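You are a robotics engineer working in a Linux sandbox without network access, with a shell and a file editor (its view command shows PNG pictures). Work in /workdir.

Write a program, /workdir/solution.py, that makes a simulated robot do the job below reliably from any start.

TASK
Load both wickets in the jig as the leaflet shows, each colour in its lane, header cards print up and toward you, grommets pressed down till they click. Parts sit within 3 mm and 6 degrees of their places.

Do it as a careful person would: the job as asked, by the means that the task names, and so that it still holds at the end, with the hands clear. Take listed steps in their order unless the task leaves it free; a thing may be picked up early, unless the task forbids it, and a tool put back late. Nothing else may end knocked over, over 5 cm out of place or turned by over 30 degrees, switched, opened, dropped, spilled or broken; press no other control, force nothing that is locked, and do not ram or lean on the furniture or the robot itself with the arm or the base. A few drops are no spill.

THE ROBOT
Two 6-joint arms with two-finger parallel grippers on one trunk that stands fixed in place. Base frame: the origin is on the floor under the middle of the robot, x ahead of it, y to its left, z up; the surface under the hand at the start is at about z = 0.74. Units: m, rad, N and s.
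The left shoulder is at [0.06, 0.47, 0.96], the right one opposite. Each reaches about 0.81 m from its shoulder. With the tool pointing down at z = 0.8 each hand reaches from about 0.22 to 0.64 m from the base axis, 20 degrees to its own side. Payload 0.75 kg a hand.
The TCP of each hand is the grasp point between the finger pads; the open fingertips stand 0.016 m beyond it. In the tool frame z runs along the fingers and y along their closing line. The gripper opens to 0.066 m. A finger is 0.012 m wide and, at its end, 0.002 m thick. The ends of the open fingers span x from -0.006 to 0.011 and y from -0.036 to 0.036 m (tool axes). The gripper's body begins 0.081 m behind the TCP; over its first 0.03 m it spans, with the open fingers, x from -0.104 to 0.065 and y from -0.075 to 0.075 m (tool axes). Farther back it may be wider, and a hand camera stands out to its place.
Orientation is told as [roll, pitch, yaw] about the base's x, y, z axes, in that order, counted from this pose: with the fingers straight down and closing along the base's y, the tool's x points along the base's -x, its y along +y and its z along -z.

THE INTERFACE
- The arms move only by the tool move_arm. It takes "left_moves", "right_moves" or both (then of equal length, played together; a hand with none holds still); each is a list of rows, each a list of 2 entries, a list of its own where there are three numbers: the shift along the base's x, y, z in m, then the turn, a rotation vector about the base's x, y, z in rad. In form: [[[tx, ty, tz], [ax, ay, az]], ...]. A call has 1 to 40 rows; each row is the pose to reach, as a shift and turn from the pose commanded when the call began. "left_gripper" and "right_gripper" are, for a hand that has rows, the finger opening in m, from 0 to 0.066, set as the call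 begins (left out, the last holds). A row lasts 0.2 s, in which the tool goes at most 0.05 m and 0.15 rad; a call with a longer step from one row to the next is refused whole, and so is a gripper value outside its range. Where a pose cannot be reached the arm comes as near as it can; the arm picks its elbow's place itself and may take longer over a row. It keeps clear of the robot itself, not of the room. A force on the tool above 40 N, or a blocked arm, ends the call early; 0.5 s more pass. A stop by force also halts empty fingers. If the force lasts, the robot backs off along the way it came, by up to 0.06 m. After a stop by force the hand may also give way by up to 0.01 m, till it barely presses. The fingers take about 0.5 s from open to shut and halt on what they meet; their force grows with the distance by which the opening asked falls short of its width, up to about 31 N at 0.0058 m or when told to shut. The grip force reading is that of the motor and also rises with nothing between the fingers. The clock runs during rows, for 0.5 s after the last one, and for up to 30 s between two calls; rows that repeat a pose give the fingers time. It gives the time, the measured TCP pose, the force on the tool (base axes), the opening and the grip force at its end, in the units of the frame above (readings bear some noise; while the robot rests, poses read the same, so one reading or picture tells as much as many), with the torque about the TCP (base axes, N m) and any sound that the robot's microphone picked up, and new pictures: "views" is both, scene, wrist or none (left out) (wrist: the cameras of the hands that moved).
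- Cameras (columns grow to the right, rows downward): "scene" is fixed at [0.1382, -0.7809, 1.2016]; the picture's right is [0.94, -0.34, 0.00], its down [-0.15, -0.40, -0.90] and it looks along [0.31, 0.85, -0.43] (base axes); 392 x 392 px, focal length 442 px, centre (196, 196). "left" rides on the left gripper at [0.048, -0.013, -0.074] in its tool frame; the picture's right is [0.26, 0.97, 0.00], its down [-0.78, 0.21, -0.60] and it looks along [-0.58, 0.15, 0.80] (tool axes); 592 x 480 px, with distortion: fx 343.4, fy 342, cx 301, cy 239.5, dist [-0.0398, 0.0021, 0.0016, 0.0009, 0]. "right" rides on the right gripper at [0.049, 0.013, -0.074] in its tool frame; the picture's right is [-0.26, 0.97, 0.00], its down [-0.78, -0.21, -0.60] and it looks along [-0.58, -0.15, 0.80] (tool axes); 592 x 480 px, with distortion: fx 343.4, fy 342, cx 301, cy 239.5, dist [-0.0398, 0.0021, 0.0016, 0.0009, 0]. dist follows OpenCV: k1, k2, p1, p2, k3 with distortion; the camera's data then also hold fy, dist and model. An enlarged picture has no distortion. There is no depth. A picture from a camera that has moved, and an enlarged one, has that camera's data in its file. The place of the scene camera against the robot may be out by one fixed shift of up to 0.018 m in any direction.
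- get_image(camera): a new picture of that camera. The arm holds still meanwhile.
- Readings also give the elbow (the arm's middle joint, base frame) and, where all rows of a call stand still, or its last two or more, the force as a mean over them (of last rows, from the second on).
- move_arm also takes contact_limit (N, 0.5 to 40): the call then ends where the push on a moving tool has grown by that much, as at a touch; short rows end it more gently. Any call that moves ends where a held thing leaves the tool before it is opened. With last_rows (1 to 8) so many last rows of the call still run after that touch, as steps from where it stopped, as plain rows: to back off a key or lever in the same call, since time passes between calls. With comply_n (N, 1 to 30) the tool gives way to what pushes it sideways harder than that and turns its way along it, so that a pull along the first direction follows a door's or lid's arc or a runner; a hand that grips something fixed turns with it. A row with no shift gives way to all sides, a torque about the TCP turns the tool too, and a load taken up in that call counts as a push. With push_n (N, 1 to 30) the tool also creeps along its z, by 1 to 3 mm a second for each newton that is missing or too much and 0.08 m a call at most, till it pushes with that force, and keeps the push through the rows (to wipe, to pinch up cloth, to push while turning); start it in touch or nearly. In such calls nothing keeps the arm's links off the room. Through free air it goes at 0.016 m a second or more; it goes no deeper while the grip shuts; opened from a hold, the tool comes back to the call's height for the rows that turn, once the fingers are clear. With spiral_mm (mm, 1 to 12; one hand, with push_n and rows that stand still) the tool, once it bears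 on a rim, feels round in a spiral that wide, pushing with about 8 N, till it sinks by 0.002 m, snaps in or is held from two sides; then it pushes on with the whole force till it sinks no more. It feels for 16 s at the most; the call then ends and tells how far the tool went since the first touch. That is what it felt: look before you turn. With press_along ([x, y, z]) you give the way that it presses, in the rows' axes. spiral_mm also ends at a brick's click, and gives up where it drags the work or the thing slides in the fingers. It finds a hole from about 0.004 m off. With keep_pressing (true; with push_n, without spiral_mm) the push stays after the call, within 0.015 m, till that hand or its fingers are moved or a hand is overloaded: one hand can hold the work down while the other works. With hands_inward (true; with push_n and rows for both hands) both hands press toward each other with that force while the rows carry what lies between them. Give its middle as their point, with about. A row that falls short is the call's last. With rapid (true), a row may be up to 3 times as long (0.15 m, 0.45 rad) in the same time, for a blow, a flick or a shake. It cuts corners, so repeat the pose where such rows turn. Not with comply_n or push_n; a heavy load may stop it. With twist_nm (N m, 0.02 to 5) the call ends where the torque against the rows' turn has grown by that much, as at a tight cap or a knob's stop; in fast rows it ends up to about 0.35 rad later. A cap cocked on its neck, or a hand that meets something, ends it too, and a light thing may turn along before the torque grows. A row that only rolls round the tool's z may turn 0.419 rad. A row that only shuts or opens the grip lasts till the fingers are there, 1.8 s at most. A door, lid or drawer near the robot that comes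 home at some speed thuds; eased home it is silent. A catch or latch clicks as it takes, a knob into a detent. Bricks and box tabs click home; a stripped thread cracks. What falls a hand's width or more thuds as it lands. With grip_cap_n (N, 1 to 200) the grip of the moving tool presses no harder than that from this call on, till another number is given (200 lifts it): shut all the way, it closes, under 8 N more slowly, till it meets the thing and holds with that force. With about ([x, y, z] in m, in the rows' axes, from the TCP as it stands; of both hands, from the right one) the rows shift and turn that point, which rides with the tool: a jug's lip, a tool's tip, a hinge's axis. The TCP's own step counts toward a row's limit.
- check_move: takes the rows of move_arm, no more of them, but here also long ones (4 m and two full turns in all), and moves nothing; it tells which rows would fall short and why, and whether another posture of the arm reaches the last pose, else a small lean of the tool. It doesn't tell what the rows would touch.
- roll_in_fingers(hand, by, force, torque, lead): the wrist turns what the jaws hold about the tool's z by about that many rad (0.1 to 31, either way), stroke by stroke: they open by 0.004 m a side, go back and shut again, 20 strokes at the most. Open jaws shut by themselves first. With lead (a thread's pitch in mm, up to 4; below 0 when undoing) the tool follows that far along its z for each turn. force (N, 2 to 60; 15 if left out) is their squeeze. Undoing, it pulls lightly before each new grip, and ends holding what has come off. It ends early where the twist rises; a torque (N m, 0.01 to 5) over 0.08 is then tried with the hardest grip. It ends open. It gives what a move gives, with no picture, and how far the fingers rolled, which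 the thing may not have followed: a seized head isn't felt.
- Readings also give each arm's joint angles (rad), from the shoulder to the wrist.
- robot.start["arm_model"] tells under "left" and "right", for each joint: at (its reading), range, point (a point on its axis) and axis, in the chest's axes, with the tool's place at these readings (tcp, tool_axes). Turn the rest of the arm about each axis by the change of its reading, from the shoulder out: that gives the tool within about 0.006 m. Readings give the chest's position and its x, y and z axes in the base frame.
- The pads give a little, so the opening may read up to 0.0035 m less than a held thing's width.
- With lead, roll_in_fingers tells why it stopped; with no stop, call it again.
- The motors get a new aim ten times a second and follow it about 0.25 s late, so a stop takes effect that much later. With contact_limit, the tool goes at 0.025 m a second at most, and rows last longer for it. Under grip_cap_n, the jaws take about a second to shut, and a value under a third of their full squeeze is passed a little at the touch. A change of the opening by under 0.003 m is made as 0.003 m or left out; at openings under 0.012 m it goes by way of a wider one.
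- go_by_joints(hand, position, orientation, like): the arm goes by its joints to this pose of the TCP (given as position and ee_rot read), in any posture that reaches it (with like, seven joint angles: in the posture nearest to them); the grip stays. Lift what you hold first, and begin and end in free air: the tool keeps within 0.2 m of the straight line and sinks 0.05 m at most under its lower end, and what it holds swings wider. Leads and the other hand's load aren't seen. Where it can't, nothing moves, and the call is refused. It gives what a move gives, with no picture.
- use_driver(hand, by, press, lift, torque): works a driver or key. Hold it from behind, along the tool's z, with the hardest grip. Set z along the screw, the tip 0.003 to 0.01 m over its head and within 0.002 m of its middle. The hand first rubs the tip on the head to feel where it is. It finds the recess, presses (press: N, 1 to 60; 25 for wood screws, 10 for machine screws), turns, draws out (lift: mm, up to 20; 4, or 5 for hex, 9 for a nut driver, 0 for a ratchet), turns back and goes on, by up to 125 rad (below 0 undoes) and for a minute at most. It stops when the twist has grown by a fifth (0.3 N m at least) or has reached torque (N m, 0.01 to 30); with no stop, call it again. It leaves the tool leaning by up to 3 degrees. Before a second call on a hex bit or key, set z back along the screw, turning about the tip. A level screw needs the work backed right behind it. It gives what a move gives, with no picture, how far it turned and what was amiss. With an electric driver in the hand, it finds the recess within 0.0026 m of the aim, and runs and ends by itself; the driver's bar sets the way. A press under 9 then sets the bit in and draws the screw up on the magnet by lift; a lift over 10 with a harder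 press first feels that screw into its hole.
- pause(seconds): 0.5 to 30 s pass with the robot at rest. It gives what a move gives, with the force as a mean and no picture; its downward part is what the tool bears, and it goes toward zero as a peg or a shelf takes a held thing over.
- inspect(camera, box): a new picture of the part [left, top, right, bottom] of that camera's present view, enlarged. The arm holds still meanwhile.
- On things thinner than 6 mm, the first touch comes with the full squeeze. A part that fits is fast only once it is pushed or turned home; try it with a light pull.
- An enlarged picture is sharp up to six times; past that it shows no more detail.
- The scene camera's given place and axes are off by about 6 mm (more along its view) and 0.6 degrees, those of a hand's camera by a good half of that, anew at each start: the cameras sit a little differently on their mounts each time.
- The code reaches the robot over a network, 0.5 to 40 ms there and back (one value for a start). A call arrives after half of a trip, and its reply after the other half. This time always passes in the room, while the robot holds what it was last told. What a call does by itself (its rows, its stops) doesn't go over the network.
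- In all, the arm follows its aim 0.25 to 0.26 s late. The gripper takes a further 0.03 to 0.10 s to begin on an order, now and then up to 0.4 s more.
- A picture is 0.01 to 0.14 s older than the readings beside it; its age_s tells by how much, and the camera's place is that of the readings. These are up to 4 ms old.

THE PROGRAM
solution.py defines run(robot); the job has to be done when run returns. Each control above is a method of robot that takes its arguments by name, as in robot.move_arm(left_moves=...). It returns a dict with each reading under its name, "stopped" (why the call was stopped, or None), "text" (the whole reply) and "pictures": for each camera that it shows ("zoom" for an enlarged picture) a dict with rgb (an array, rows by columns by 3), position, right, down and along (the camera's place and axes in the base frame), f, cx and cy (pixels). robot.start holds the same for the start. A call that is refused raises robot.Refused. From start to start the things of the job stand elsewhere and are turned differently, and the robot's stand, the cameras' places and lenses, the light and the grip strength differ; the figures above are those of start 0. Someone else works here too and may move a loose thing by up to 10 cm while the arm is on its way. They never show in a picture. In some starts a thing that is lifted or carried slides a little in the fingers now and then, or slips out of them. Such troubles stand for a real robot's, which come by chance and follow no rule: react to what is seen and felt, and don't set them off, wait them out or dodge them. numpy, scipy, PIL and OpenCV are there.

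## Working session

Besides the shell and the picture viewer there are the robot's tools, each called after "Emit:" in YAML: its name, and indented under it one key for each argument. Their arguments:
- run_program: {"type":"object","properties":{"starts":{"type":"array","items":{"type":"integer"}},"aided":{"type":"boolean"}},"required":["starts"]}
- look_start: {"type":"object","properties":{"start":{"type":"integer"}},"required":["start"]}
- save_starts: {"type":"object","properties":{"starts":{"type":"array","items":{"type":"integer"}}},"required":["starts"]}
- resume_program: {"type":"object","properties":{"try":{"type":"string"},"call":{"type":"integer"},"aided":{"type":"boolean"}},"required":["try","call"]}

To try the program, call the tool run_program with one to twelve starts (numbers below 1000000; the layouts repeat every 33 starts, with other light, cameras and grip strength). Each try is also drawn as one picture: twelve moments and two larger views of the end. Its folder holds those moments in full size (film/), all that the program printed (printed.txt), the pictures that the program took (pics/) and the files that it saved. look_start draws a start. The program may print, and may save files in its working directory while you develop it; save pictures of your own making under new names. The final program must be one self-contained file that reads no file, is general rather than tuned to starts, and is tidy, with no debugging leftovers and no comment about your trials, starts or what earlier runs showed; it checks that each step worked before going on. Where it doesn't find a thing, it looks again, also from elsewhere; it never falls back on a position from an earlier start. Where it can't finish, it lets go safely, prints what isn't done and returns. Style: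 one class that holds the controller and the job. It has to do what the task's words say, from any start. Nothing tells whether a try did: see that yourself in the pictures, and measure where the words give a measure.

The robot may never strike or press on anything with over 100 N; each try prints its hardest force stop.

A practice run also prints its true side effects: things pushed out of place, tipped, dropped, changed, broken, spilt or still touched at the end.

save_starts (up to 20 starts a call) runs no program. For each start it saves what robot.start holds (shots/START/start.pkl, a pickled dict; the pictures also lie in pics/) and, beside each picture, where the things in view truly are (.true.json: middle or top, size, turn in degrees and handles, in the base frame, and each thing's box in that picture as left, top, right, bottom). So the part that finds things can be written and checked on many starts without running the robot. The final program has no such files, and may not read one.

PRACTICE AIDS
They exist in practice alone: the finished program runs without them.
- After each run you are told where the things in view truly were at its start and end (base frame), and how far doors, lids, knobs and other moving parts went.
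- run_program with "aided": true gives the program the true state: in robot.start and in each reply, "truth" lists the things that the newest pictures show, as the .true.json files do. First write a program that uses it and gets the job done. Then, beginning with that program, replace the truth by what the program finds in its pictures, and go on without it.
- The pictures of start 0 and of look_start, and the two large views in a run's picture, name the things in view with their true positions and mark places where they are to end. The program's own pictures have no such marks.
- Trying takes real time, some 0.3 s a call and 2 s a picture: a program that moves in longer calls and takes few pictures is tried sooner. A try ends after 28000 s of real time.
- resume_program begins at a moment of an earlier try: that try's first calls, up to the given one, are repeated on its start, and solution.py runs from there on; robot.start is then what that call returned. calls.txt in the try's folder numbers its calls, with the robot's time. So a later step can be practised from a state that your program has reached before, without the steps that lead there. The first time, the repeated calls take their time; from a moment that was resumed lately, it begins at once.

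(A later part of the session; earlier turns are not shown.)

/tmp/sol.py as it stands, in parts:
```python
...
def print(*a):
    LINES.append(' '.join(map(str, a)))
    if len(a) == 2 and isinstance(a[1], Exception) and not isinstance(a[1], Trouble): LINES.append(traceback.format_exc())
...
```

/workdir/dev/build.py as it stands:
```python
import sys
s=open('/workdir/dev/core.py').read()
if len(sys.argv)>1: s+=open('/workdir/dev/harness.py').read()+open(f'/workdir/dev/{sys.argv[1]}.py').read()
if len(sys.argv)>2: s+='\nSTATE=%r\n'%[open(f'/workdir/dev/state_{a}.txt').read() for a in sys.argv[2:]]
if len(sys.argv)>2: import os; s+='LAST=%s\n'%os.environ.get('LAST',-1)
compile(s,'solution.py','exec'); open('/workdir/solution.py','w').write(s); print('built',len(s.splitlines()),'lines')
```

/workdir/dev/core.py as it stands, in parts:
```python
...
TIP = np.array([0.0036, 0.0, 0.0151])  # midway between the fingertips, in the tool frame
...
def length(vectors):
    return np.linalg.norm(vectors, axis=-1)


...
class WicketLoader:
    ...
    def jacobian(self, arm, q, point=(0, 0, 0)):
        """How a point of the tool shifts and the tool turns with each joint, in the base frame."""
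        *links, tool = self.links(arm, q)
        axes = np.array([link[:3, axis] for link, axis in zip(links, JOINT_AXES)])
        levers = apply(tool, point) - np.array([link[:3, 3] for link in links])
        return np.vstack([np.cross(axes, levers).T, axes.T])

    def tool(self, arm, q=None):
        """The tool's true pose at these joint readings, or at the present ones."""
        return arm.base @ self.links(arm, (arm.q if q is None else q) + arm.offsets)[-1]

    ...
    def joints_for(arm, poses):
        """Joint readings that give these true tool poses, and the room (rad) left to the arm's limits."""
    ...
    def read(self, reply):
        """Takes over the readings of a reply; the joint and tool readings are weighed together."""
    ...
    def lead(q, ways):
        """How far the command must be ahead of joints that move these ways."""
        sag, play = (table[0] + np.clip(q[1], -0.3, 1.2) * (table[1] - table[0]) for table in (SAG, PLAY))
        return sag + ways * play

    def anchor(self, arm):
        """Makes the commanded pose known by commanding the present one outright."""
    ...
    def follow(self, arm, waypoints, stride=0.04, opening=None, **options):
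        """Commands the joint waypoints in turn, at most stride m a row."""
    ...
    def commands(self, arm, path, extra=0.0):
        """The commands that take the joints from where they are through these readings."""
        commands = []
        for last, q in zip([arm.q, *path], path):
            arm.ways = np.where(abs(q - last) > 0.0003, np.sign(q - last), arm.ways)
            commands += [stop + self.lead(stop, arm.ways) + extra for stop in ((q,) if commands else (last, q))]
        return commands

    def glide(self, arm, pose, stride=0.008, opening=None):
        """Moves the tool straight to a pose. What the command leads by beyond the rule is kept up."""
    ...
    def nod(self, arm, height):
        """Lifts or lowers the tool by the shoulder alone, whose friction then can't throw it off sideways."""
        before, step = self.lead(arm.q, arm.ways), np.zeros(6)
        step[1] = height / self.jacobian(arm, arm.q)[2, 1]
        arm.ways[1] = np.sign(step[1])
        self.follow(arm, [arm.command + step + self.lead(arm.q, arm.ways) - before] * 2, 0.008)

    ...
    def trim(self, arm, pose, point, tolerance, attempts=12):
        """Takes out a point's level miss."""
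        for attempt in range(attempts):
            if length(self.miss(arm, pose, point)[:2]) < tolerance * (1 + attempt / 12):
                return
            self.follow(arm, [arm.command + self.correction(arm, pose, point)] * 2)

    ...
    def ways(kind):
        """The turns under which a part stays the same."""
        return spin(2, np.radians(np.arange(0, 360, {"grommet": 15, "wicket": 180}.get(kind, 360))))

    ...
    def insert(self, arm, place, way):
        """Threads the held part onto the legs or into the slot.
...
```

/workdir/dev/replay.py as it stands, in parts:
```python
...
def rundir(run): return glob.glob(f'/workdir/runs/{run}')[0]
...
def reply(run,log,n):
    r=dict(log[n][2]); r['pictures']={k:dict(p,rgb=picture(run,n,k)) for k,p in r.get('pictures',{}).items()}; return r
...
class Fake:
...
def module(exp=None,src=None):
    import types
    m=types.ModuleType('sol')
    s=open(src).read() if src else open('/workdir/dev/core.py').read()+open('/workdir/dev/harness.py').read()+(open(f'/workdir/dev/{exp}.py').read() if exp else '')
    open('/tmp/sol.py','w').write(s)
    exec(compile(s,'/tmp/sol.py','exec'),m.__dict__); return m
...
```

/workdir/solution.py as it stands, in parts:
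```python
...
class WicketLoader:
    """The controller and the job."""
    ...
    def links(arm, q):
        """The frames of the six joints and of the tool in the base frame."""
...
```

```bash
cd /workdir; for r in 397 398 404 406; do echo == $r; grep -A9 -B1 SETTLE runs/079_start$r/dev.txt | grep -E "SETTLE|miss|PICK|Trouble" | cut -c1-190; done
```

```text
== 397
== 398
  SETTLE thread right q [ 0.88  1.04  0.65 -0.04  1.1   0.12] room 0.072 held wicket 
     [248] miss [-8.9 -7.3 -2.4 -3.4 16.9 71.6] dq [-11. -71. 144.  42. -64. -88.] cmd-q [  2. -10. -19.   1.   0.   6.]
     [249] miss [-1.6 -1.6 -3.5 -3.1  6.3 10.6] dq [ -2.  -2.  13.   8.  -6. -14.] cmd-q [ -3. -44.  -2.   9.  -6. -10.]
     [250] miss [-0.  -1.7 -2.9 -7.   0.9 -5.8] dq [ 1.  3.  1. -7.  1.  8.] cmd-q [ -3. -40.  -1.   3.  -5.  -3.]
     [251] miss [ 0.7  1.4  4.5  5.1 -4.7  0.1] dq [ 1. -6. -2. -1.  1.  1.] cmd-q [  1. -13.  -3.  -0.  -3.   0.]
     [253] miss [ 0.4  1.   2.1  0.8 -0.7 -0.5] dq [  1.   4. -15.  -0.  10.   1.] cmd-q [  2. -41. -11.  -4.  -2.   3.]
== 404
[76] PICK grom r c7.4 y45 l30 at(0,0,6) VIA(-19,-158,0,29)
  SETTLE reach right q [ 0.62  1.08  0.77  0.16  0.72 -0.15] room 0.116 held None 
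     [77] miss [ -0.2  -0.2 -12.3  -5.3   2.   -2.6] dq [  1.  23.  -5.  -5. -13.   5.] cmd-q [  3.  -6. -10.  -6.   3.   6.]
     [78] miss [ 1.1  1.9  3.2  7.4 -6.3 -3. ] dq [ 1. -3. -2.  0. -5.  4.] cmd-q [  4.  -9. -16.  -8.  -3.  13.]
     [79] miss [-0.7 -0.7 -3.2  1.5  6.2  6.5] dq [ -3.   4.   2.  13.  -1. -15.] cmd-q [  1. -38. -14.   5.  -3.  -2.]
     [80] miss [ 2.5  1.2  4.3 -0.3 -7.9 -0.8] dq [  1.   2. -18.  -8.   9.   6.] cmd-q [ -1.  -3. -28.  -1.   6.   1.]
     [82] miss [ 0.8  0.2  0.3 -1.1 -3.8 -1.5] dq [ 1.  2. -4. -5. -1.  4.] cmd-q [  2. -11.  -9.  -3.  -3.   3.]
[113] PICK grom l c8.6 y-30 l40 at(0,0,6) VIA(10,278,0,58)
[148] PICK wick l c1.9 y-0 l25 at(1,0,50)
  SETTLE thread right q [ 0.8   0.91  0.87 -0.22  1.07  0.95] room 0.194 held header 
     [644] miss [32.2  1.   0.4  5.3  0.7 -0. ] dq [ -43.   99. -191.   29.   74.  -75.] cmd-q [  2. -33. -30.   1.  14.  -4.]
     [645] miss [ 1.9  2.6  2.2  7.5 -4.3  4.5] dq [ -0.   4. -14.   4.   0.  -6.] cmd-q [ -1.   0. -34.   5.  11. -10.]
     [646] miss [  2.2   3.3   3.4   7.  -14.9  -5.2] dq [  4.   3. -14.  -9.  -2.  12.] cmd-q [  3.   3. -33.  -5.   9.   2.]
     [647] miss [ 2.6  1.9  3.5  9.2 -8.3 -5.9] dq [ -1.   2. -14.  -1.   0.   6.] cmd-q [  5.   3. -33.  -8.   9.  10.]
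     [649] miss [ 0.8  0.5  2.   4.6 -5.2  1. ] dq [-0. -4.  3. -1. -6.  0.] cmd-q [ -1. -16.  -0.  -2. -10.   1.]
[682] PICK grom l c1.5 y-75 l15 at(0,0,7)
[750] PICK grom r c4.3 y45 l30 at(0,0,6)
  SETTLE aim right q [0.82 1.16 0.47 0.02 0.99 0.12] room 0.008 held grommet 
     [767] miss [ 3.8 -0.8 -8.4  5.1 -9.1 -6.1] dq [ -4.  -0.  32.  -6. -42.   4.] cmd-q [ -2. -14. -12.  -6.  -5.   4.]
     [768] miss [  1.4   3.9  15.4  15.  -12.3   2. ] dq [  2.  -3. -39.   1.  23.  -1.] cmd-q [ -3. -17. -47.  -5.  18.   3.]
     [769] miss [ -2.6  -0.8 -20.9 -14.8  18.3   1.9] dq [  1.  25.  12.   4. -13.  -0.] cmd-q [  1. -26.  -8.   2.  -3.   0.]
     [770] miss [  1.5   2.6  18.5  17.9 -17.3   1.3] dq [  1. -29.   3.  -1.   0.  -0.] cmd-q [  2. -29.  -0.   1.  -3.  -0.]
     [772] miss [ -1.6  -0.6 -11.7  -8.2   8.1   2.4] dq [  1.   8.  20.   1. -16.  -1.] cmd-q [  2. -35.   6.   1. -16.  -1.]
     [773] miss [  2.5   2.7  13.3  15.4 -13.2  -5. ] dq [  1.  -6. -27.  -2.  12.   6.] cmd-q [  3.  -7. -18.  -0.  -2.   3.]
     [774] miss [ -2.4  -1.7 -16.2 -14.9  16.3   4.4] dq [ -0.  15.  17.   5. -10.  -5.] cmd-q [  2. -26.  -3.   2. -11.   1.]
     [775] miss [  5.1   3.1  31.8  25.4 -29.1  -3.7] dq [ -1. -34. -26.  -6.  22.   3.] cmd-q [  2. -34. -25.  -1.  10.   1.]
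Trouble: the right arm stays off its aim
[790] PICK grom r c4.4 y105 l-30 at(0,0,6)
  SETTLE thread right q [0.77 0.97 0.76 0.22 0.87 2.87] room 0.132 held grommet 
     [809] miss [ 7.6 12.5 -2.8  2.4 -0.8 -0.7] dq [   6.   78. -142.  -11.   59.   22.] cmd-q [  4. -37. -17.  -0.   4.   5.]
     [810] miss [ 3.6  0.5  0.3 -1.7 -4.4 -2.5] dq [ -2.  14. -29.  -7.  12.   4.] cmd-q [  2.   7. -46.  -7.  16.   9.]
     [811] miss [ 1.   4.4  5.6 14.2 -5.4  4. ] dq [  1.   3. -20.   8.   3.  -4.] cmd-q [  1.   4. -39.   1.  14.   5.]
     [812] miss [  1.8   0.5   5.4   9.3 -14.    0.6] dq [ -1. -13.  13.  -1. -16.  -4.] cmd-q [  3. -13.  -6.   2.  -5.  -2.]
     [814] miss [ 0.5  0.2 -3.2  1.2 -2.  -1.6] dq [  0.   4.   5.  -0. -11.  -0.] cmd-q [ -2. -39.  -4.   0.  -8.  -1.]
[1003] PICK grom r c1.2 y15 l15 at(0,0,7)
  SETTLE aim right q [ 0.7   0.92  0.79  0.06  1.13 -0.01] room 0.137 held grommet 
     [1025] miss [  0.1  -2.8 -13.8  -5.    0.5  -3.1] dq [ -2.   3.  40.  -4. -39.   1.] cmd-q [ -1. -17.  13.  -3.  -9.  -0.]
     [1026] miss [-0.4  2.3  4.2  5.2 -1.3  0.6] dq [  2.  -2. -10.   3.   8.   1.] cmd-q [ -1. -18.  -2.  -2.  -1.   4.]
     [1027] miss [-0.3 -0.1 -6.8 -5.7  9.  -1.3] dq [ -0.  16. -10.   1.   5.   1.] cmd-q [  1. -33. -16.   2.   4.   5.]
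     [1028] miss [  3.4   1.2   3.2   2.1 -10.9  -0.8] dq [ -0.   5. -20.  -6.   5.   2.] cmd-q [  1.   3. -36.  -4.   8.   6.]
     [1030] miss [ 1.4  0.9  1.   2.2 -3.2 -1.8] dq [ -0.   4. -11.  -1.   3.   2.] cmd-q [ -0.  -7. -16.  -2.  -0.   3.]
== 406
[863] PICK grom r c2.4 y30 l20 at(0,0,6)
  SETTLE aim right q [0.77 1.05 0.56 0.01 1.15 0.08] room 0.046 held grommet 
     [879] miss [  1.9  -2.6 -31.6 -12.9  13.9  -4.8] dq [ -5.  35.  33.   1. -49.  -1.] cmd-q [ -4. -13.  -5.  -1. -13.  -2.]
     [880] miss [-2.8  2.2  5.1 -2.4  7.   0.1] dq [  5.   5. -28.   1.  30.   5.] cmd-q [ -1.   5. -33.   0.  17.   4.]
     [881] miss [  1.8   2.3   6.5   5.5 -10.9   5.5] dq [  1.   2. -23.  -2.   9.  -4.] cmd-q [  3.   2. -42.   1.  20.   2.]
     [882] miss [  1.7   2.    6.9  10.1 -12.9   0.3] dq [ 1. -9. -2. -2. -6.  1.] cmd-q [  4.  -9. -21.  -4.   5.   0.]
     [884] miss [ 1.1  0.4  2.3  5.5 -4.4 -2.3] dq [-1. -4.  1.  0. -5.  1.] cmd-q [  1. -49.   4.   4. -13.  -1.]
```

```bash
cd /workdir; cat dev/ckpt.py; cat > dev/e19.py <<'E'
VERBOSE = ()
def experiment(job):
    arm = job.arms[1]; job.anchor(arm); r = np.random.default_rng(1)
    def variant(kind, pose):
        rows = []
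        for attempt in range(7):
            miss = job.miss(arm, pose, TIP); rows.append('%.0f/%.0f' % (miss[2] * 1e3, length(miss[:2]) * 1e3))
            if length(miss[:3]) < 0.0025 + 0.0003 * attempt and length(miss[3:]) < 0.02: return attempt, rows
            if attempt == 3: job.anchor(arm)
            job.glide(arm, pose, {'A': 0.008, 'B': 0.008 if attempt == 0 else 0.002, 'C': min(0.008, max(length(miss[:3]) / 8, 0.0005))}[kind])
        return 9, rows
    for q2 in (0.47, 0.55, 0.75):
        q = np.array([0.82, 1.08 - (q2 - 0.47) / 2, q2, 0.02, 0.99, 0.12]); pose = job.tool(arm, q)
        for kind in 'ABC':
            r = np.random.default_rng(1); out = []
            for k in range(5):
                job.follow(arm, job.commands(arm, [q + (0, -0.2, 0.2, 0, 0, 0), q + (0, -0.04, 0.04, 0, 0, 0) * r.uniform(0.3, 1, 6)]), 0.025)
                n, rows = variant(kind, pose); out.append(n); print('   ', q2, kind, ' '.join(rows))
            print('==', q2, kind, out)
E
python dev/ckpt.py 079_start404 750 2>&1 | tail -2; ls -t dev/state_* | head -2
```

```text
import sys,io,contextlib,base64,zlib,copy; sys.path.insert(0,'/workdir/dev')
from replay import *
run,call=sys.argv[1],int(sys.argv[2]); m=module(src=rundir(run)+'/solution.py')
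old=m.WicketLoader.recover
def recover(s):
    if s.n()>=call:
        d={k:v for k,v in s.__dict__.items() if k not in ('robot','fits','reply','get_ready','fetch_grommet','fill','recover','follow','extra','failures')}
        if 'start0' not in d:
            st=s.robot.start; d['start0']=dict(st,pictures={k:dict(p,rgb=np.zeros(p['rgb'].shape,'u1')) for k,p in st['pictures'].items()})
        for a in s.arms: a.rectify=None; a.sightings=[]
        for l in s.lanes: l.views=[]
        open(f'/workdir/dev/state_{run}_{s.n()}.txt','w').write(base64.b64encode(zlib.compress(pickle.dumps(d))).decode())
        sys.stderr.write(f'checkpoint {run}_{s.n()}\n'); raise End
    old(s)
m.WicketLoader.recover=recover
with contextlib.redirect_stdout(io.StringIO()):
    try: m.run(Fake(run))
    except End as e: sys.stderr.write(str(e))
dev/state_079_start404_750.txt
dev/state_405_lying.txt
```

```bash
cd /workdir; python - <<'E'
import pickle,base64,zlib,sys,types
sys.path.insert(0,'dev')
p='dev/state_079_start404_750.txt'
try:
    d=pickle.loads(zlib.decompress(base64.b64decode(open(p).read()))); print(list(d))
except Exception as e: print('ERR',e)
E
ls -la dev/state_079*; cat dev/replay.py | head -60
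```

```text
ERR Error -5 while decompressing data: incomplete or truncated stream
-rw-r--r-- 1 agent agent 0 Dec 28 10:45 dev/state_079_start404_750.txt
import pickle, glob, sys, cv2, numpy as np
sys.path.insert(0,'/workdir/dev')
from util import mont
def rundir(run): return glob.glob(f'/workdir/runs/{run}')[0]
import functools, os
@functools.cache
def loadlog(run): return pickle.load(open(rundir(run)+'/log.pkl','rb'))
@functools.cache
def names(run):
    files=sorted({int(os.path.basename(f).split('_')[0]) for f in glob.glob(rundir(run)+'/pics/*.png')})
    ns=[i for i,l in enumerate(loadlog(run)['log']) if l[2].get('pictures')]
    assert len(ns)==len(files),(len(ns),len(files))
    return dict(zip(ns,files))
def picture(run,n,cam):
    return cv2.imread(f'{rundir(run)}/pics/{names(run)[n]:03d}_{cam}.png')[:,:,::-1].copy()
def reply(run,log,n):
    r=dict(log[n][2]); r['pictures']={k:dict(p,rgb=picture(run,n,k)) for k,p in r.get('pictures',{}).items()}; return r
class End(BaseException): pass
class Fake:
    offline=True
    class Refused(Exception): pass
    def __init__(s,run,stop=None):
        s.run=run; s.log=loadlog(run)['log']; s.i=0; s.start=reply(run,s.log,0); s.stop=stop or len(s.log)-1
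    def __getattr__(s,name):
        def g(**k):
            s.i+=1
            if s.i>s.stop or s.log[s.i][0]!=name: raise End(f'end at {s.i} {name}')
            if 'refused' in s.log[s.i][2]: raise s.Refused(s.log[s.i][2]['refused'])
            return reply(s.run,s.log,s.i)
        return g
def module(exp=None,src=None):
    import types
    m=types.ModuleType('sol')
    s=open(src).read() if src else open('/workdir/dev/core.py').read()+open('/workdir/dev/harness.py').read()+(open(f'/workdir/dev/{exp}.py').read() if exp else '')
    open('/tmp/sol.py','w').write(s)
    exec(compile(s,'/tmp/sol.py','exec'),m.__dict__); return m
def showfits(m,run,idx,cols=3,size=None,crop=None,fn='/workdir/dev/t.png',guess=False):
    D=loadlog(run); st=reply(run,D['log'],0); arms={s:m.WicketLoader.describe_arm(s,st) for s in m.SIDES}; ims=[];lab=[]
    for i in idx:
        f=D['fits'][i]
        for n,side,cam,focal,centre in f['views'][-2:]:
            im=cv2.remap(picture(run,n,side),*arms[side].rectify,cv2.INTER_CUBIC); v=m.Record(camera=cam,focal=focal,centre=centre)
            z=1
            if crop:
                c=m.project(v,m.apply(m.inverse(cam)@f['pose'],crop[1] if len(crop)>1 else m.BOXES[f['kind']].mean(0))); z=400/crop[0]
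                M=np.array([[z,0,200-z*c[0]],[0,z,200-z*c[1]]]); im=cv2.warpAffine(im,M,(400,400),flags=cv2.INTER_CUBIC); v.focal=focal*z; v.centre=centre*z+M[:,2]
            if guess: m.draw(v,f['kind'],f['guess'],im=im,col=(255,255,0))
            ims.append(m.draw(v,f['kind'],f['pose'],im=im)); lab.append('#%d [%d] %s %.2f'%(i,n,f['kind'],f['support']))
    mont(ims,cols,fn=fn,size=size,labels=lab)
```

```bash
cd /workdir; sed -i "s/'follow','extra'/'follow','settle','glide','extra'/" dev/ckpt.py; python dev/ckpt.py 079_start404 750 2>&1 | tail -2; ls -la dev/state_079*; python dev/build.py e19 079_start404_750
```

```text
checkpoint 079_start404_750
-rw-r--r-- 1 agent agent 14480 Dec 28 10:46 dev/state_079_start404_750.txt
built 2193 lines
```

Emit:
resume_program:
  try: "079_start404"
  call: 767

```text
start 404: the program ran to its end; ended at 1475 s after 155 calls; force stops 0; side effects: wk grommet00 is still touched; picture: runs/080_start404/film.png
truly, at the start (base frame, m): wire wicket middle [0.553, 0.187, 0.786], turned -84.0 degrees; backing card middle [0.388, 0.317, 0.756], turned -72.0 degrees; blue bag wad middle [0.379, 0.18, 0.747], turned -86.0 degrees; blue bag wad middle [0.415, 0.472, 0.747], turned 100.0 degrees; header card middle [0.533, 0.363, 0.756], turned -72.0 degrees; wire wicket middle [0.574, -0.158, 0.786], turned -103.0 degrees; backing card middle [0.367, -0.371, 0.756], turned -106.0 degrees; pink bag wad middle [0.36, -0.142, 0.747], turned -101.0 degrees; pink bag wad middle [0.476, -0.265, 0.747], turned -89.0 degrees; header card middle [0.513, -0.413, 0.756], turned -106.0 degrees; rubber grommet middle [0.609, -0.049, 0.746], turned 122.0 degrees; rubber grommet middle [0.671, 0.282, 0.746], turned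 -149.0 degrees; rubber grommet middle [0.598, -0.288, 0.746], turned 128.0 degrees; rubber grommet middle [0.627, 0.05, 0.746], turned 112.0 degrees; card rest middle [0.412, -0.384, 0.747], turned -106.0 degrees; wire holder middle [0.574, -0.158, 0.753], turned -103.0 degrees
truly, at the end (base frame, m): wire wicket middle [0.53, 0.052, 0.786], turned -90.0 degrees; backing card middle [0.452, 0.053, 0.768], turned -90.0 degrees; blue bag wad middle [0.452, 0.052, 0.777], turned -90.0 degrees; blue bag wad middle [0.453, 0.052, 0.791], turned -90.0 degrees; header card middle [0.524, 0.053, 0.8], turned -90.0 degrees; wire wicket middle [0.53, -0.051, 0.786], turned -90.0 degrees; pink bag wad middle [0.453, -0.05, 0.791], turned -90.0 degrees; pink bag wad middle [0.453, -0.05, 0.777], turned -90.0 degrees; header card middle [0.526, -0.051, 0.8], turned -91.0 degrees; rubber grommet middle [0.514, 0.017, 0.855], turned 117.0 degrees; rubber grommet middle [0.671, 0.282, 0.746], turned -149.0 degrees; rubber grommet middle [0.53, 0.068, 0.809], turned 136.0 degrees; wire holder middle [0.553, 0.187, 0.753], turned -84.0 degrees; leaflet middle [0.793, 0.023, 0.873], turned -88.0 degrees; card rest middle [0.433, 0.331, 0.747], turned -72.0 degrees; card rest middle [0.412, -0.384, 0.747], turned -106.0 degrees
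real 163 s []
```

```bash
cd /workdir; cat runs/080*/dev.txt | cut -c1-170
```

```text
    0.47 A -20/2 1/1
    0.47 A -6/5 7/1 -0/3
    0.47 A -16/3 5/2 -2/1
    0.47 A 2/9 5/2 -3/1
    0.47 A -10/3 0/1
== 0.47 A [1, 2, 2, 2, 1]
    0.47 B -20/2 5/2 -2/1
    0.47 B -4/2 1/2
    0.47 B -12/1 1/1
    0.47 B 2/5 5/0 -9/2 14/2 -11/1 13/1 -4/1
    0.47 B -7/3 -4/2 -5/2 -5/2 0/1
== 0.47 B [2, 1, 1, 6, 4]
    0.47 C -18/2 -1/2
    0.47 C -4/5 1/0
    0.47 C -14/2 6/2 -18/2 13/2 -7/2 12/2 -16/3
    0.47 C -0/6 0/2
    0.47 C -9/4 6/1 -4/1 -1/1
== 0.47 C [1, 1, 9, 1, 3]
    0.55 A -19/2 -1/1
    0.55 A -4/6 6/3 -15/3 15/3 -5/2 13/2 -9/2
    0.55 A -15/1 -0/1
    0.55 A 0/5 2/1
    0.55 A -9/4 1/1
== 0.55 A [1, 9, 1, 1, 1]
    0.55 B -18/1 3/1 -2/1
    0.55 B -2/5 2/1
    0.55 B -14/3 6/2 -8/1 10/1 -5/2 -0/1
    0.55 B 2/3 -2/1 -6/1 6/2 10/3 2/0
    0.55 B -10/2 -5/1 5/0 -5/1 -0/1
== 0.55 B [2, 1, 5, 5, 4]
    0.55 C -20/1 0/1
    0.55 C -3/4 -2/2
    0.55 C -12/4 5/3 6/2 -5/2 2/1
    0.55 C 0/5 1/1
    0.55 C -10/6 5/2 -4/1 3/2 1/2
== 0.55 C [1, 1, 4, 1, 4]
    0.75 A -17/4 4/2 -2/1
    0.75 A -3/6 4/3 -3/1
    0.75 A -14/4 5/2 2/2
    0.75 A 1/8 1/1
    0.75 A -12/5 3/1
== 0.75 A [2, 2, 2, 1, 1]
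    0.75 B -17/2 -1/1
    0.75 B -4/8 5/3 -3/2 3/2 -1/1
    0.75 B -12/3 3/2 -2/0
    0.75 B 1/7 -1/1
    0.75 B -9/6 4/2 0/1
== 0.75 B [1, 4, 2, 1, 2]
    0.75 C -17/2 -3/1
    0.75 C -5/7 4/3 0/1
    0.75 C -15/2 0/2
    0.75 C 0/9 6/1 -1/0
    0.75 C -8/4 -2/1
== 0.75 C [1, 2, 1, 2, 1]
```

```bash
cd /workdir; cat > dev/u11.py <<'E'
import sys,io,contextlib; sys.path.insert(0,'/workdir/dev')
from replay import *
run=sys.argv[1]; a,b=int(sys.argv[2]),int(sys.argv[3])
m=module(src=rundir(run)+'/solution.py'); out=[]
old=m.WicketLoader.follow
def follow(s,arm,wp,*x,**k):
    q0,c0=arm.q.copy(),arm.command.copy(); old(s,arm,wp,*x,**k)
    if a<=s.n()<=b:
        f=lambda v:' '.join('%5.0f'%z for z in v[[1,2,4]]*1e3)
        cp=s.links(arm,arm.command)[-1]; w=cp[:3,3]-m.HAND*cp[:3,2]-arm.shoulder
        out.append('%d rows %2d | dcmd %s | dq %s | cmd-q %s | q2 %.3f cq2 %.3f reach %.4f| F %s t %.1f'%(s.n(),len(s.robot.log[-1][1]['right_moves']),f(arm.command-c0),f(arm.q-q0),f(arm.command-arm.q),arm.q[2],arm.command[2],m.length(w),s.reply['right_wrist_force'],s.reply['time_s']))
m.WicketLoader.follow=follow
with contextlib.redirect_stdout(io.StringIO()):
    try: m.run(Fake(run))
    except End: pass
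print('\n'.join(out))
E
python dev/u11.py 080_start404 1 75
```

```text
2 rows  8 | dcmd   -72    70   -61 | dq  -110    85   -58 | cmd-q    -2   -26     3 | q2 0.504 cq2 0.479 reach 0.5998| F [-8.4, -8.8, -0.1] t 1183.7
3 rows  6 | dcmd    48   -28     5 | dq    73   -80    32 | cmd-q   -27    27   -24 | q2 0.424 cq2 0.450 reach 0.6010| F [-7.6, -8.9, -0.8] t 1185.4
4 rows  7 | dcmd   -33    39    -5 | dq   -61    94   -31 | cmd-q     1   -28     2 | q2 0.517 cq2 0.490 reach 0.5993| F [-8.3, -9.6, -0.1] t 1187.4
5 rows  4 | dcmd    35   -39     4 | dq    40   -35    -4 | cmd-q    -4   -31     9 | q2 0.482 cq2 0.450 reach 0.6010| F [4.0, 3.8, 0.4] t 1188.7
6 rows  4 | dcmd   -37     0     7 | dq   -17    10     5 | cmd-q   -24   -42    12 | q2 0.492 cq2 0.450 reach 0.6010| F [11.2, 10.8, -0.8] t 1190.0
7 rows  7 | dcmd    -9    32   -11 | dq   -37    26    -7 | cmd-q     4   -35     8 | q2 0.518 cq2 0.483 reach 0.5996| F [-8.3, -9.3, -0.3] t 1192.0
8 rows  6 | dcmd    46   -32     9 | dq    60   -57    21 | cmd-q   -10   -10    -4 | q2 0.461 cq2 0.450 reach 0.6010| F [-9.3, -9.1, -0.4] t 1193.7
9 rows  4 | dcmd   -43    13   -13 | dq   -26    38   -32 | cmd-q   -27   -35    15 | q2 0.499 cq2 0.464 reach 0.6004| F [11.3, 11.7, -0.6] t 1195.0
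10 rows  8 | dcmd    12    32     4 | dq   -31    62    -0 | cmd-q    16   -65    19 | q2 0.560 cq2 0.496 reach 0.5991| F [-7.2, -9.5, -0.4] t 1197.2
11 rows  5 | dcmd    31   -45    12 | dq    54   -92    28 | cmd-q    -8   -18     3 | q2 0.468 cq2 0.450 reach 0.6010| F [-5.9, -5.6, 0.9] t 1198.7
12 rows  4 | dcmd   -40     6    -9 | dq    -2   -18     5 | cmd-q   -46     6   -10 | q2 0.450 cq2 0.456 reach 0.6007| F [9.9, 9.7, -1.1] t 1200.0
13 rows  7 | dcmd    -4    34    -4 | dq   -43    61   -17 | cmd-q    -7   -21     3 | q2 0.511 cq2 0.490 reach 0.5993| F [-8.4, -8.5, -1.0] t 1202.0
14 rows  5 | dcmd    37   -39     5 | dq    51   -66    18 | cmd-q   -20     6   -10 | q2 0.445 cq2 0.450 reach 0.6010| F [-7.5, -8.7, -0.8] t 1203.5
15 rows  7 | dcmd   -44    28    -5 | dq   -65    70   -28 | cmd-q     2   -36    13 | q2 0.515 cq2 0.479 reach 0.5998| F [-7.3, -9.6, -1.0] t 1205.4
16 rows  6 | dcmd    50   -28    13 | dq    57   -44    23 | cmd-q    -5   -21     2 | q2 0.471 cq2 0.450 reach 0.6010| F [-7.6, -8.7, 0.2] t 1207.2
17 rows  6 | dcmd   -38     0    -9 | dq    -6    -7    -4 | cmd-q   -38   -13    -3 | q2 0.464 cq2 0.450 reach 0.6010| F [0.3, -1.0, -2.5] t 1208.9
18 rows  7 | dcmd     3    39    -4 | dq    -2    -5    19 | cmd-q   -33    31   -25 | q2 0.459 cq2 0.490 reach 0.5993| F [-7.4, -8.0, -1.1] t 1210.9
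19 rows  4 | dcmd    11   -11   -12 | dq    17   -12   -15 | cmd-q   -38    31   -22 | q2 0.447 cq2 0.478 reach 0.5998| F [3.2, 4.5, 0.5] t 1212.2
20 rows  7 | dcmd   -22     4    12 | dq   -29    12    14 | cmd-q   -32    24   -23 | q2 0.459 cq2 0.483 reach 0.5996| F [-7.4, -8.6, 0.5] t 1214.1
21 rows  5 | dcmd    22    -4   -12 | dq    29   -15    -9 | cmd-q   -39    35   -26 | q2 0.444 cq2 0.478 reach 0.5998| F [3.8, 3.9, 1.0] t 1215.7
22 rows  8 | dcmd    -7    17    12 | dq   -35    67   -13 | cmd-q   -11   -15    -1 | q2 0.510 cq2 0.496 reach 0.5991| F [-7.5, -9.0, -0.1] t 1217.8
23 rows  4 | dcmd    21   -40     1 | dq    42   -68    15 | cmd-q   -32    13   -15 | q2 0.443 cq2 0.455 reach 0.6008| F [2.2, 1.9, 0.2] t 1219.1
24 rows  6 | dcmd   -46    23   -13 | dq   -29    18   -11 | cmd-q   -49    17   -17 | q2 0.461 cq2 0.478 reach 0.5998| F [-1.6, -1.7, -2.8] t 1220.9
25 rows  8 | dcmd    41     0     0 | dq    12    45   -29 | cmd-q   -19   -28    12 | q2 0.506 cq2 0.478 reach 0.5998| F [2.3, 1.2, -0.9] t 1223.0
27 rows 10 | dcmd   -18   -38    23 | dq   -15   -42    30 | cmd-q   -30    -2   -12 | q2 0.464 cq2 0.463 reach 0.6005| F [-2.7, -3.5, -1.4] t 1226.3
28 rows  9 | dcmd    44    10    -8 | dq    34     4   -13 | cmd-q   -20     4    -7 | q2 0.468 cq2 0.472 reach 0.6001| F [-5.4, -5.4, 0.8] t 1228.6
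29 rows 10 | dcmd   -53     2     6 | dq   -28     5     7 | cmd-q   -45     1    -8 | q2 0.474 cq2 0.474 reach 0.6000| F [6.1, 5.9, -1.6] t 1231.2
30 rows  7 | dcmd     9    16     5 | dq   -15    15    10 | cmd-q   -21     1   -14 | q2 0.489 cq2 0.490 reach 0.5993| F [-7.8, -7.9, 0.6] t 1233.1
31 rows  4 | dcmd    23   -19   -12 | dq    26   -37    -5 | cmd-q   -25    19   -21 | q2 0.452 cq2 0.471 reach 0.6001| F [-1.5, -2.3, 0.3] t 1234.4
32 rows  6 | dcmd   -35     7    -0 | dq    -1     0    -5 | cmd-q   -60    26   -16 | q2 0.452 cq2 0.478 reach 0.5998| F [11.1, 11.1, -0.8] t 1236.2
33 rows  6 | dcmd     0     0    -0 | dq   -18    37   -22 | cmd-q   -42   -11     6 | q2 0.489 cq2 0.478 reach 0.5998| F [11.4, 12.9, -0.9] t 1237.9
35 rows  7 | dcmd    36   -23    18 | dq    15    -8     7 | cmd-q    -3   -22     8 | q2 0.482 cq2 0.461 reach 0.6005| F [1.5, 1.4, 2.3] t 1240.6
36 rows  7 | dcmd   -43    18     2 | dq   -23   -16    32 | cmd-q   -23    12   -23 | q2 0.466 cq2 0.479 reach 0.5998| F [-7.5, -8.2, -0.5] t 1242.5
37 rows 11 | dcmd    27    -0   -13 | dq    22    11   -26 | cmd-q   -18     1    -9 | q2 0.478 cq2 0.478 reach 0.5998| F [2.5, 2.1, 1.4] t 1245.3
38 rows  7 | dcmd   -12    11    13 | dq   -26    37     4 | cmd-q    -4   -25    -1 | q2 0.514 cq2 0.490 reach 0.5993| F [-8.2, -9.0, -0.2] t 1247.2
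39 rows 11 | dcmd    32   -39     1 | dq    40   -58     8 | cmd-q   -12    -6    -8 | q2 0.457 cq2 0.450 reach 0.6010| F [-8.1, -7.6, -0.7] t 1249.9
40 rows  7 | dcmd   -42    32    -1 | dq   -56    65   -22 | cmd-q     1   -39    13 | q2 0.522 cq2 0.483 reach 0.5996| F [-7.1, -8.7, -0.5] t 1251.9
41 rows 11 | dcmd    46   -32    13 | dq    57   -57    25 | cmd-q    -9   -14     0 | q2 0.465 cq2 0.450 reach 0.6010| F [-0.8, -0.9, 1.4] t 1254.6
42 rows 11 | dcmd   -42     9   -11 | dq   -25   -15     4 | cmd-q   -26    10   -15 | q2 0.449 cq2 0.460 reach 0.6006| F [-7.4, -7.1, -0.2] t 1257.3
43 rows 11 | dcmd    42    19   -13 | dq    29    34   -26 | cmd-q   -13    -5    -3 | q2 0.483 cq2 0.478 reach 0.5998| F [0.9, 2.5, 1.2] t 1260.0
45 rows 11 | dcmd   -27   -15     7 | dq   -15   -23    10 | cmd-q   -38     3    -8 | q2 0.460 cq2 0.463 reach 0.6005| F [1.2, -0.2, -1.1] t 1263.5
46 rows 11 | dcmd    37    14    -4 | dq    14    28   -14 | cmd-q   -15   -10     2 | q2 0.487 cq2 0.477 reach 0.5999| F [2.5, 1.7, 0.9] t 1266.3
47 rows 11 | dcmd   -42   -21    11 | dq   -24   -33    21 | cmd-q   -32     1    -8 | q2 0.454 cq2 0.456 reach 0.6007| F [2.6, 2.6, -0.1] t 1269.0
48 rows 11 | dcmd    47    20   -11 | dq    47     8    -8 | cmd-q   -32    13   -11 | q2 0.462 cq2 0.475 reach 0.5999| F [5.6, 4.7, 1.5] t 1271.8
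49 rows  9 | dcmd   -31    20     7 | dq   -56    47     3 | cmd-q    -7   -14    -7 | q2 0.510 cq2 0.496 reach 0.5991| F [-8.5, -8.5, 0.6] t 1274.1
50 rows 11 | dcmd    24   -40    -5 | dq    36   -63     5 | cmd-q   -19     9   -17 | q2 0.447 cq2 0.456 reach 0.6008| F [-7.8, -8.1, 0.0] t 1276.8
51 rows  7 | dcmd   -37    34     5 | dq   -59    88   -30 | cmd-q     3   -45    18 | q2 0.534 cq2 0.490 reach 0.5993| F [-8.4, -10.0, -0.9] t 1278.8
52 rows 12 | dcmd    44   -39    13 | dq    77  -110    53 | cmd-q   -30    27   -22 | q2 0.424 cq2 0.450 reach 0.6010| F [1.7, 2.9, 1.7] t 1281.7
53 rows 11 | dcmd   -57    28   -25 | dq   -39    53   -33 | cmd-q   -48     2   -14 | q2 0.477 cq2 0.478 reach 0.5998| F [0.3, 0.5, -2.3] t 1284.5
54 rows 11 | dcmd    42   -11     0 | dq     3     6   -17 | cmd-q    -8   -15     3 | q2 0.483 cq2 0.468 reach 0.6003| F [-6.8, -6.9, 0.0] t 1287.2
55 rows  7 | dcmd   -75    91    13 | dq   -75    89    21 | cmd-q    -8   -14    -6 | q2 0.572 cq2 0.559 reach 0.5959| F [-7.2, -8.7, -1.3] t 1289.1
56 rows  6 | dcmd    41   -22    -6 | dq    41   -24    -7 | cmd-q    -8   -12    -5 | q2 0.548 cq2 0.536 reach 0.5971| F [-7.4, -8.4, 0.5] t 1290.9
57 rows  7 | dcmd   -26    34     6 | dq   -38    61    -9 | cmd-q     3   -39    10 | q2 0.609 cq2 0.570 reach 0.5953| F [-7.8, -9.3, -0.9] t 1292.8
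58 rows  4 | dcmd    35   -39    11 | dq    38   -47    16 | cmd-q    -0   -32     5 | q2 0.562 cq2 0.530 reach 0.5974| F [-8.2, -9.7, -1.0] t 1294.2
59 rows  4 | dcmd   -33     0    -5 | dq    -5   -46    15 | cmd-q   -28    14   -16 | q2 0.517 cq2 0.530 reach 0.5974| F [3.6, 3.4, 1.1] t 1295.5
60 rows  5 | dcmd    33    28   -18 | dq    12    64   -40 | cmd-q    -7   -23     7 | q2 0.581 cq2 0.558 reach 0.5959| F [1.0, 0.7, 0.8] t 1297.0
62 rows  5 | dcmd   -23   -30    15 | dq    -9   -39    20 | cmd-q   -42     8   -12 | q2 0.538 cq2 0.546 reach 0.5966| F [-3.2, -1.8, -2.4] t 1299.3
63 rows  4 | dcmd    34    13    -6 | dq    19    13    -8 | cmd-q   -27     7   -10 | q2 0.552 cq2 0.558 reach 0.5959| F [-3.1, -4.1, -0.8] t 1300.6
64 rows  5 | dcmd   -47    -6     3 | dq   -24   -17    13 | cmd-q   -50    18   -20 | q2 0.535 cq2 0.553 reach 0.5962| F [0.2, -1.7, -2.3] t 1302.2
65 rows  5 | dcmd    39     6    -4 | dq     5    31   -17 | cmd-q   -16    -7    -7 | q2 0.565 cq2 0.558 reach 0.5959| F [-7.2, -8.6, -2.2] t 1303.7
66 rows  7 | dcmd   -28     4    13 | dq   -31     2    12 | cmd-q   -13    -4    -6 | q2 0.567 cq2 0.563 reach 0.5957| F [-8.5, -8.8, -1.3] t 1305.6
67 rows  5 | dcmd    33   -17    -5 | dq    38   -29     3 | cmd-q   -18     7   -15 | q2 0.538 cq2 0.546 reach 0.5966| F [-9.2, -9.4, -0.7] t 1307.2
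68 rows  8 | dcmd   -18    30     5 | dq   -20    36    -0 | cmd-q   -16     1   -10 | q2 0.574 cq2 0.576 reach 0.5950| F [-7.5, -7.1, 0.1] t 1309.3
69 rows  4 | dcmd    15   -24    -8 | dq    27   -43     2 | cmd-q   -28    20   -19 | q2 0.531 cq2 0.551 reach 0.5963| F [3.6, 4.3, 1.3] t 1310.6
70 rows  7 | dcmd   -27    18     8 | dq   -51    64   -14 | cmd-q    -4   -26     2 | q2 0.595 cq2 0.570 reach 0.5953| F [-8.0, -7.4, -0.1] t 1312.6
71 rows  5 | dcmd    39   -39     5 | dq    45   -54    12 | cmd-q   -10   -11    -5 | q2 0.541 cq2 0.530 reach 0.5974| F [-1.7, -2.2, 1.3] t 1314.1
72 rows  7 | dcmd   -45    28    -5 | dq   -51    47   -24 | cmd-q    -5   -30    14 | q2 0.588 cq2 0.559 reach 0.5959| F [-8.7, -8.9, -0.1] t 1316.0
73 rows  6 | dcmd    45   -28    13 | dq    60   -61    34 | cmd-q   -20     3    -8 | q2 0.527 cq2 0.530 reach 0.5974| F [-8.2, -8.9, 0.1] t 1317.8
74 rows  5 | dcmd   -47    27   -19 | dq   -22    32   -23 | cmd-q   -45    -2    -4 | q2 0.559 cq2 0.557 reach 0.5960| F [11.2, 12.5, -1.3] t 1319.3
75 rows  7 | dcmd    17    12     7 | dq   -21    36    -5 | cmd-q    -7   -25     7 | q2 0.595 cq2 0.570 reach 0.5953| F [-8.3, -8.6, -0.4] t 1321.2
```

```bash
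cd /workdir; cat > dev/e19.py <<'E'
VERBOSE = ()
def experiment(job):
    arm = job.arms[1]; job.anchor(arm); r = np.random.default_rng(1)
    def variant(kind, pose):
        rows = []
        for attempt in range(7):
            miss = job.miss(arm, pose, TIP); rows.append('%.0f/%.0f/%.0f' % (miss[2] * 1e3, length(miss[:2]) * 1e3, length(miss[3:]) * 1e3))
            if length(miss[:3]) < 0.0025 + 0.0003 * attempt and length(miss[3:]) < 0.02: return attempt, rows
            if kind != 'A' and attempt and length(miss[:2]) < 0.005:
                if kind == 'E':
                    arm.ways[1] = -np.sign(job.jacobian(arm, arm.q)[2] @ (arm.command - arm.q - job.lead(arm.q, 0)))
                job.nod(arm, miss[2]); job.trim(arm, pose, TIP, 0.002, 1); rows[-1] += 'n'
                continue
            if attempt == 3: job.anchor(arm)
            job.glide(arm, pose)
        return 9, rows
    for q2 in (0.47, 0.55):
        q = np.array([0.82, 1.08 - (q2 - 0.47) / 2, q2, 0.02, 0.99, 0.12]); pose = job.tool(arm, q)
        for kind in 'ADE':
            r = np.random.default_rng(1); out = []
            for k in range(12):
                job.follow(arm, job.commands(arm, [q + (0, -0.2, 0.2, 0, 0, 0), q + (0, -0.04, 0.04, 0, 0, 0) * r.uniform(-0.3, 1, 6)]), 0.025)
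                n, rows = variant(kind, pose); out.append(n)
                if n > 2: print('   ', q2, kind, ' '.join(rows))
            print('==', q2, kind, out)
E
python dev/build.py e19 079_start404_750
```

```text
built 2199 lines
```

Emit:
resume_program:
  try: "079_start404"
  call: 767

```text
start 404: the program ran to its end; ended at 1706 s after 337 calls; force stops 0; side effects: wk grommet00 is still touched; picture: runs/081_start404/film.png
truly, at the start (base frame, m): wire wicket middle [0.553, 0.187, 0.786], turned -84.0 degrees; backing card middle [0.388, 0.317, 0.756], turned -72.0 degrees; blue bag wad middle [0.379, 0.18, 0.747], turned -86.0 degrees; blue bag wad middle [0.415, 0.472, 0.747], turned 100.0 degrees; header card middle [0.533, 0.363, 0.756], turned -72.0 degrees; wire wicket middle [0.574, -0.158, 0.786], turned -103.0 degrees; backing card middle [0.367, -0.371, 0.756], turned -106.0 degrees; pink bag wad middle [0.36, -0.142, 0.747], turned -101.0 degrees; pink bag wad middle [0.476, -0.265, 0.747], turned -89.0 degrees; header card middle [0.513, -0.413, 0.756], turned -106.0 degrees; rubber grommet middle [0.609, -0.049, 0.746], turned 122.0 degrees; rubber grommet middle [0.671, 0.282, 0.746], turned -149.0 degrees; rubber grommet middle [0.598, -0.288, 0.746], turned 128.0 degrees; rubber grommet middle [0.627, 0.05, 0.746], turned 112.0 degrees; card rest middle [0.412, -0.384, 0.747], turned -106.0 degrees; wire holder middle [0.574, -0.158, 0.753], turned -103.0 degrees
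truly, at the end (base frame, m): wire wicket middle [0.53, 0.052, 0.786], turned -90.0 degrees; backing card middle [0.452, 0.053, 0.768], turned -90.0 degrees; blue bag wad middle [0.452, 0.052, 0.777], turned -90.0 degrees; blue bag wad middle [0.453, 0.052, 0.791], turned -90.0 degrees; header card middle [0.524, 0.053, 0.8], turned -90.0 degrees; pink bag wad middle [0.453, -0.05, 0.791], turned -90.0 degrees; pink bag wad middle [0.453, -0.05, 0.777], turned -90.0 degrees; header card middle [0.526, -0.051, 0.8], turned -91.0 degrees; rubber grommet middle [0.537, 0.041, 0.866], turned 117.0 degrees; rubber grommet middle [0.53, 0.068, 0.809], turned 136.0 degrees; wire holder middle [0.553, 0.187, 0.753], turned -84.0 degrees; leaflet middle [0.793, 0.023, 0.873], turned -88.0 degrees; card rest middle [0.433, 0.331, 0.747], turned -72.0 degrees; folded teal t-shirt middle [0.397, 0.86, 0.771], turned -89.0 degrees; folded teal t-shirt middle [0.4, 0.865, 0.75], turned -91.0 degrees
real 352 s []
```

```bash
cd /workdir; cat runs/081*/dev.txt | cut -c1-170
```

```text
    0.47 A -27/2/32 4/2/8 -6/2/13 -16/2/24 5/2/9 3/3/14 2/0/8
    0.47 A 12/4/28 -3/1/6 11/1/10 -15/3/22 10/2/12 -19/3/24 16/2/21
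    0.47 A -5/3/5 5/3/14 -20/2/20 17/2/20 3/1/4
    0.47 A 14/7/38 7/2/10 -10/1/9 -1/1/4
    0.47 A -11/3/6 5/2/14 -4/1/4 3/2/3
    0.47 A 19/9/43 7/3/16 3/2/9 4/2/14 -2/1/3
    0.47 A 18/7/38 4/1/8 -5/0/3 12/3/17 -8/2/14 10/1/11 -4/1/11
    0.47 A -1/5/17 -5/3/8 -7/2/10 3/1/5 2/1/4
== 0.47 A [6, 1, 1, 1, 2, 9, 4, 3, 3, 4, 9, 4]
    0.47 D 1/3/19 -7/1/9n 3/1/4n -4/1/9n 5/1/8n -6/0/4n 6/2/14n
    0.47 D -14/1/15 -4/2/8n 4/0/10n -19/3/18n 20/4/31n -10/2/11n 6/1/8n
    0.47 D 12/4/28 -5/1/9n 4/1/10n -4/0/13n 1/1/2
    0.47 D -10/3/5 6/1/12n -4/0/1n 12/2/16n -14/2/19n 9/1/10n -10/2/10n
    0.47 D 20/9/43 7/2/22n -14/1/13n 11/2/14n -0/1/5
    0.47 D 16/8/28 5/3/18n -14/3/10n 20/3/30n -8/0/7n 9/2/15n -16/1/11n
== 0.47 D [1, 9, 9, 4, 1, 1, 1, 1, 9, 4, 9, 1]
    0.47 E -27/2/38 4/2/13n -4/1/8n 10/1/14n -12/1/13n 7/2/13n -4/0/4
    0.47 E 2/5/16 6/2/14n -15/2/14n -4/1/6n -6/1/7n -3/2/6
    0.47 E 14/5/34 -5/2/12n 8/1/11n -10/1/3n 4/2/10n -1/1/3
    0.47 E -11/4/5 5/2/13n -8/1/7n 17/1/19n -12/2/13n 2/1/4
    0.47 E 18/4/37 -8/2/12n 7/2/8n -8/1/3n 7/2/12n -3/1/4
== 0.47 E [6, 5, 1, 1, 2, 5, 1, 1, 5, 1, 5, 1]
    0.55 A -18/3/18 12/1/11 -11/1/14 2/1/4
    0.55 A 11/7/31 4/1/5 -3/1/4 5/1/4 8/1/7 -4/2/6 -2/0/4
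    0.55 A 13/8/32 10/3/22 -4/2/9 0/1/7
    0.55 A -11/2/6 -4/1/6 3/2/10 -1/1/7
    0.55 A 20/8/43 -13/1/11 12/3/18 -2/1/7
== 0.55 A [1, 1, 3, 6, 1, 3, 1, 1, 3, 3, 1, 1]
    0.55 D -19/0/21 8/1/13n -9/1/3n 6/2/16n -11/1/9n 8/1/12n -0/1/3
    0.55 D 11/8/29 12/3/25n -9/1/6n 2/2/11
    0.55 D -10/5/4 6/3/18n -8/1/8n 7/2/17n -1/1/9
    0.55 D 20/9/44 -11/1/10n 5/1/13n 2/2/5
    0.55 D 18/6/35 -10/3/10n 10/3/12n -9/2/9n 14/2/18n -16/2/18n 14/1/14n
== 0.55 D [1, 2, 6, 3, 2, 2, 2, 1, 4, 3, 9, 1]
    0.55 E 3/6/13 6/4/18n -11/2/7n 13/2/17n -6/1/3n 5/0/11n -5/1/4n
    0.55 E 14/7/29 9/2/21n -6/1/1n 4/1/9n -2/1/3
    0.55 E -5/4/6 5/4/18n -5/1/7n 6/2/16n -2/1/4
    0.55 E 13/9/35 5/3/18n -3/1/3n 3/2/10n -5/1/6n 4/1/9
    0.55 E 15/9/32 6/3/17n -7/2/4n 6/2/12n -3/2/4
    0.55 E -5/4/16 3/1/5n -9/1/12n 4/1/4n -3/2/6
== 0.55 E [2, 9, 1, 1, 1, 4, 4, 5, 1, 1, 4, 4]
```

```bash
cd /workdir; cat > dev/e19.py <<'E'
VERBOSE = ()
def experiment(job):
    arm = job.arms[1]; job.anchor(arm); r = np.random.default_rng(1)
    def variant(kind, pose):
        rows = []; last = 0
        for attempt in range(7):
            miss = job.miss(arm, pose, TIP); rows.append('%.0f/%.0f' % (miss[2] * 1e3, length(miss[:2]) * 1e3))
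            if length(miss[:3]) < 0.0025 + 0.0003 * attempt and length(miss[3:]) < 0.02: return attempt, rows
            goal = job.joints_for(arm, pose)[0]
            if kind == 'F' and attempt:
                path = np.linspace(arm.q, goal, 2 + int(length(miss[:3]) / 0.002))[1:]
                c = job.commands(arm, path); job.follow(arm, c + c[-1:] * 2)
            elif kind == 'H' and attempt:
                arm.ways = np.where(abs(goal - arm.q) > 0.0003, np.sign(goal - arm.q), arm.ways)
                job.follow(arm, [arm.command + goal - arm.q] * 3, 0.008)
            elif kind == 'G' and attempt:
                ways = np.sign(goal - arm.q); before = job.lead(arm.q, arm.ways); arm.ways = np.clip(arm.ways + ways, -1, 1)
                job.follow(arm, [arm.command + 0.8 * (goal - arm.q) + job.lead(arm.q, arm.ways) - before] * 3, 0.008)
            else: job.glide(arm, pose)
        return 9, rows
    for q2 in (0.47,):
        q = np.array([0.82, 1.08 - (q2 - 0.47) / 2, q2, 0.02, 0.99, 0.12]); pose = job.tool(arm, q)
        for kind in 'FHG':
            r = np.random.default_rng(1); out = []
            for k in range(16):
                job.follow(arm, job.commands(arm, [q + (0, -0.2, 0.2, 0, 0, 0), q + (0, -0.04, 0.04, 0, 0, 0) * r.uniform(-0.3, 1, 6)]), 0.025)
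                n, rows = variant(kind, pose); out.append(n)
                if n > 1: print('   ', q2, kind, ' '.join(rows))
            print('==', q2, kind, out)
E
python dev/build.py e19 079_start404_750
```

```text
built 2203 lines
```

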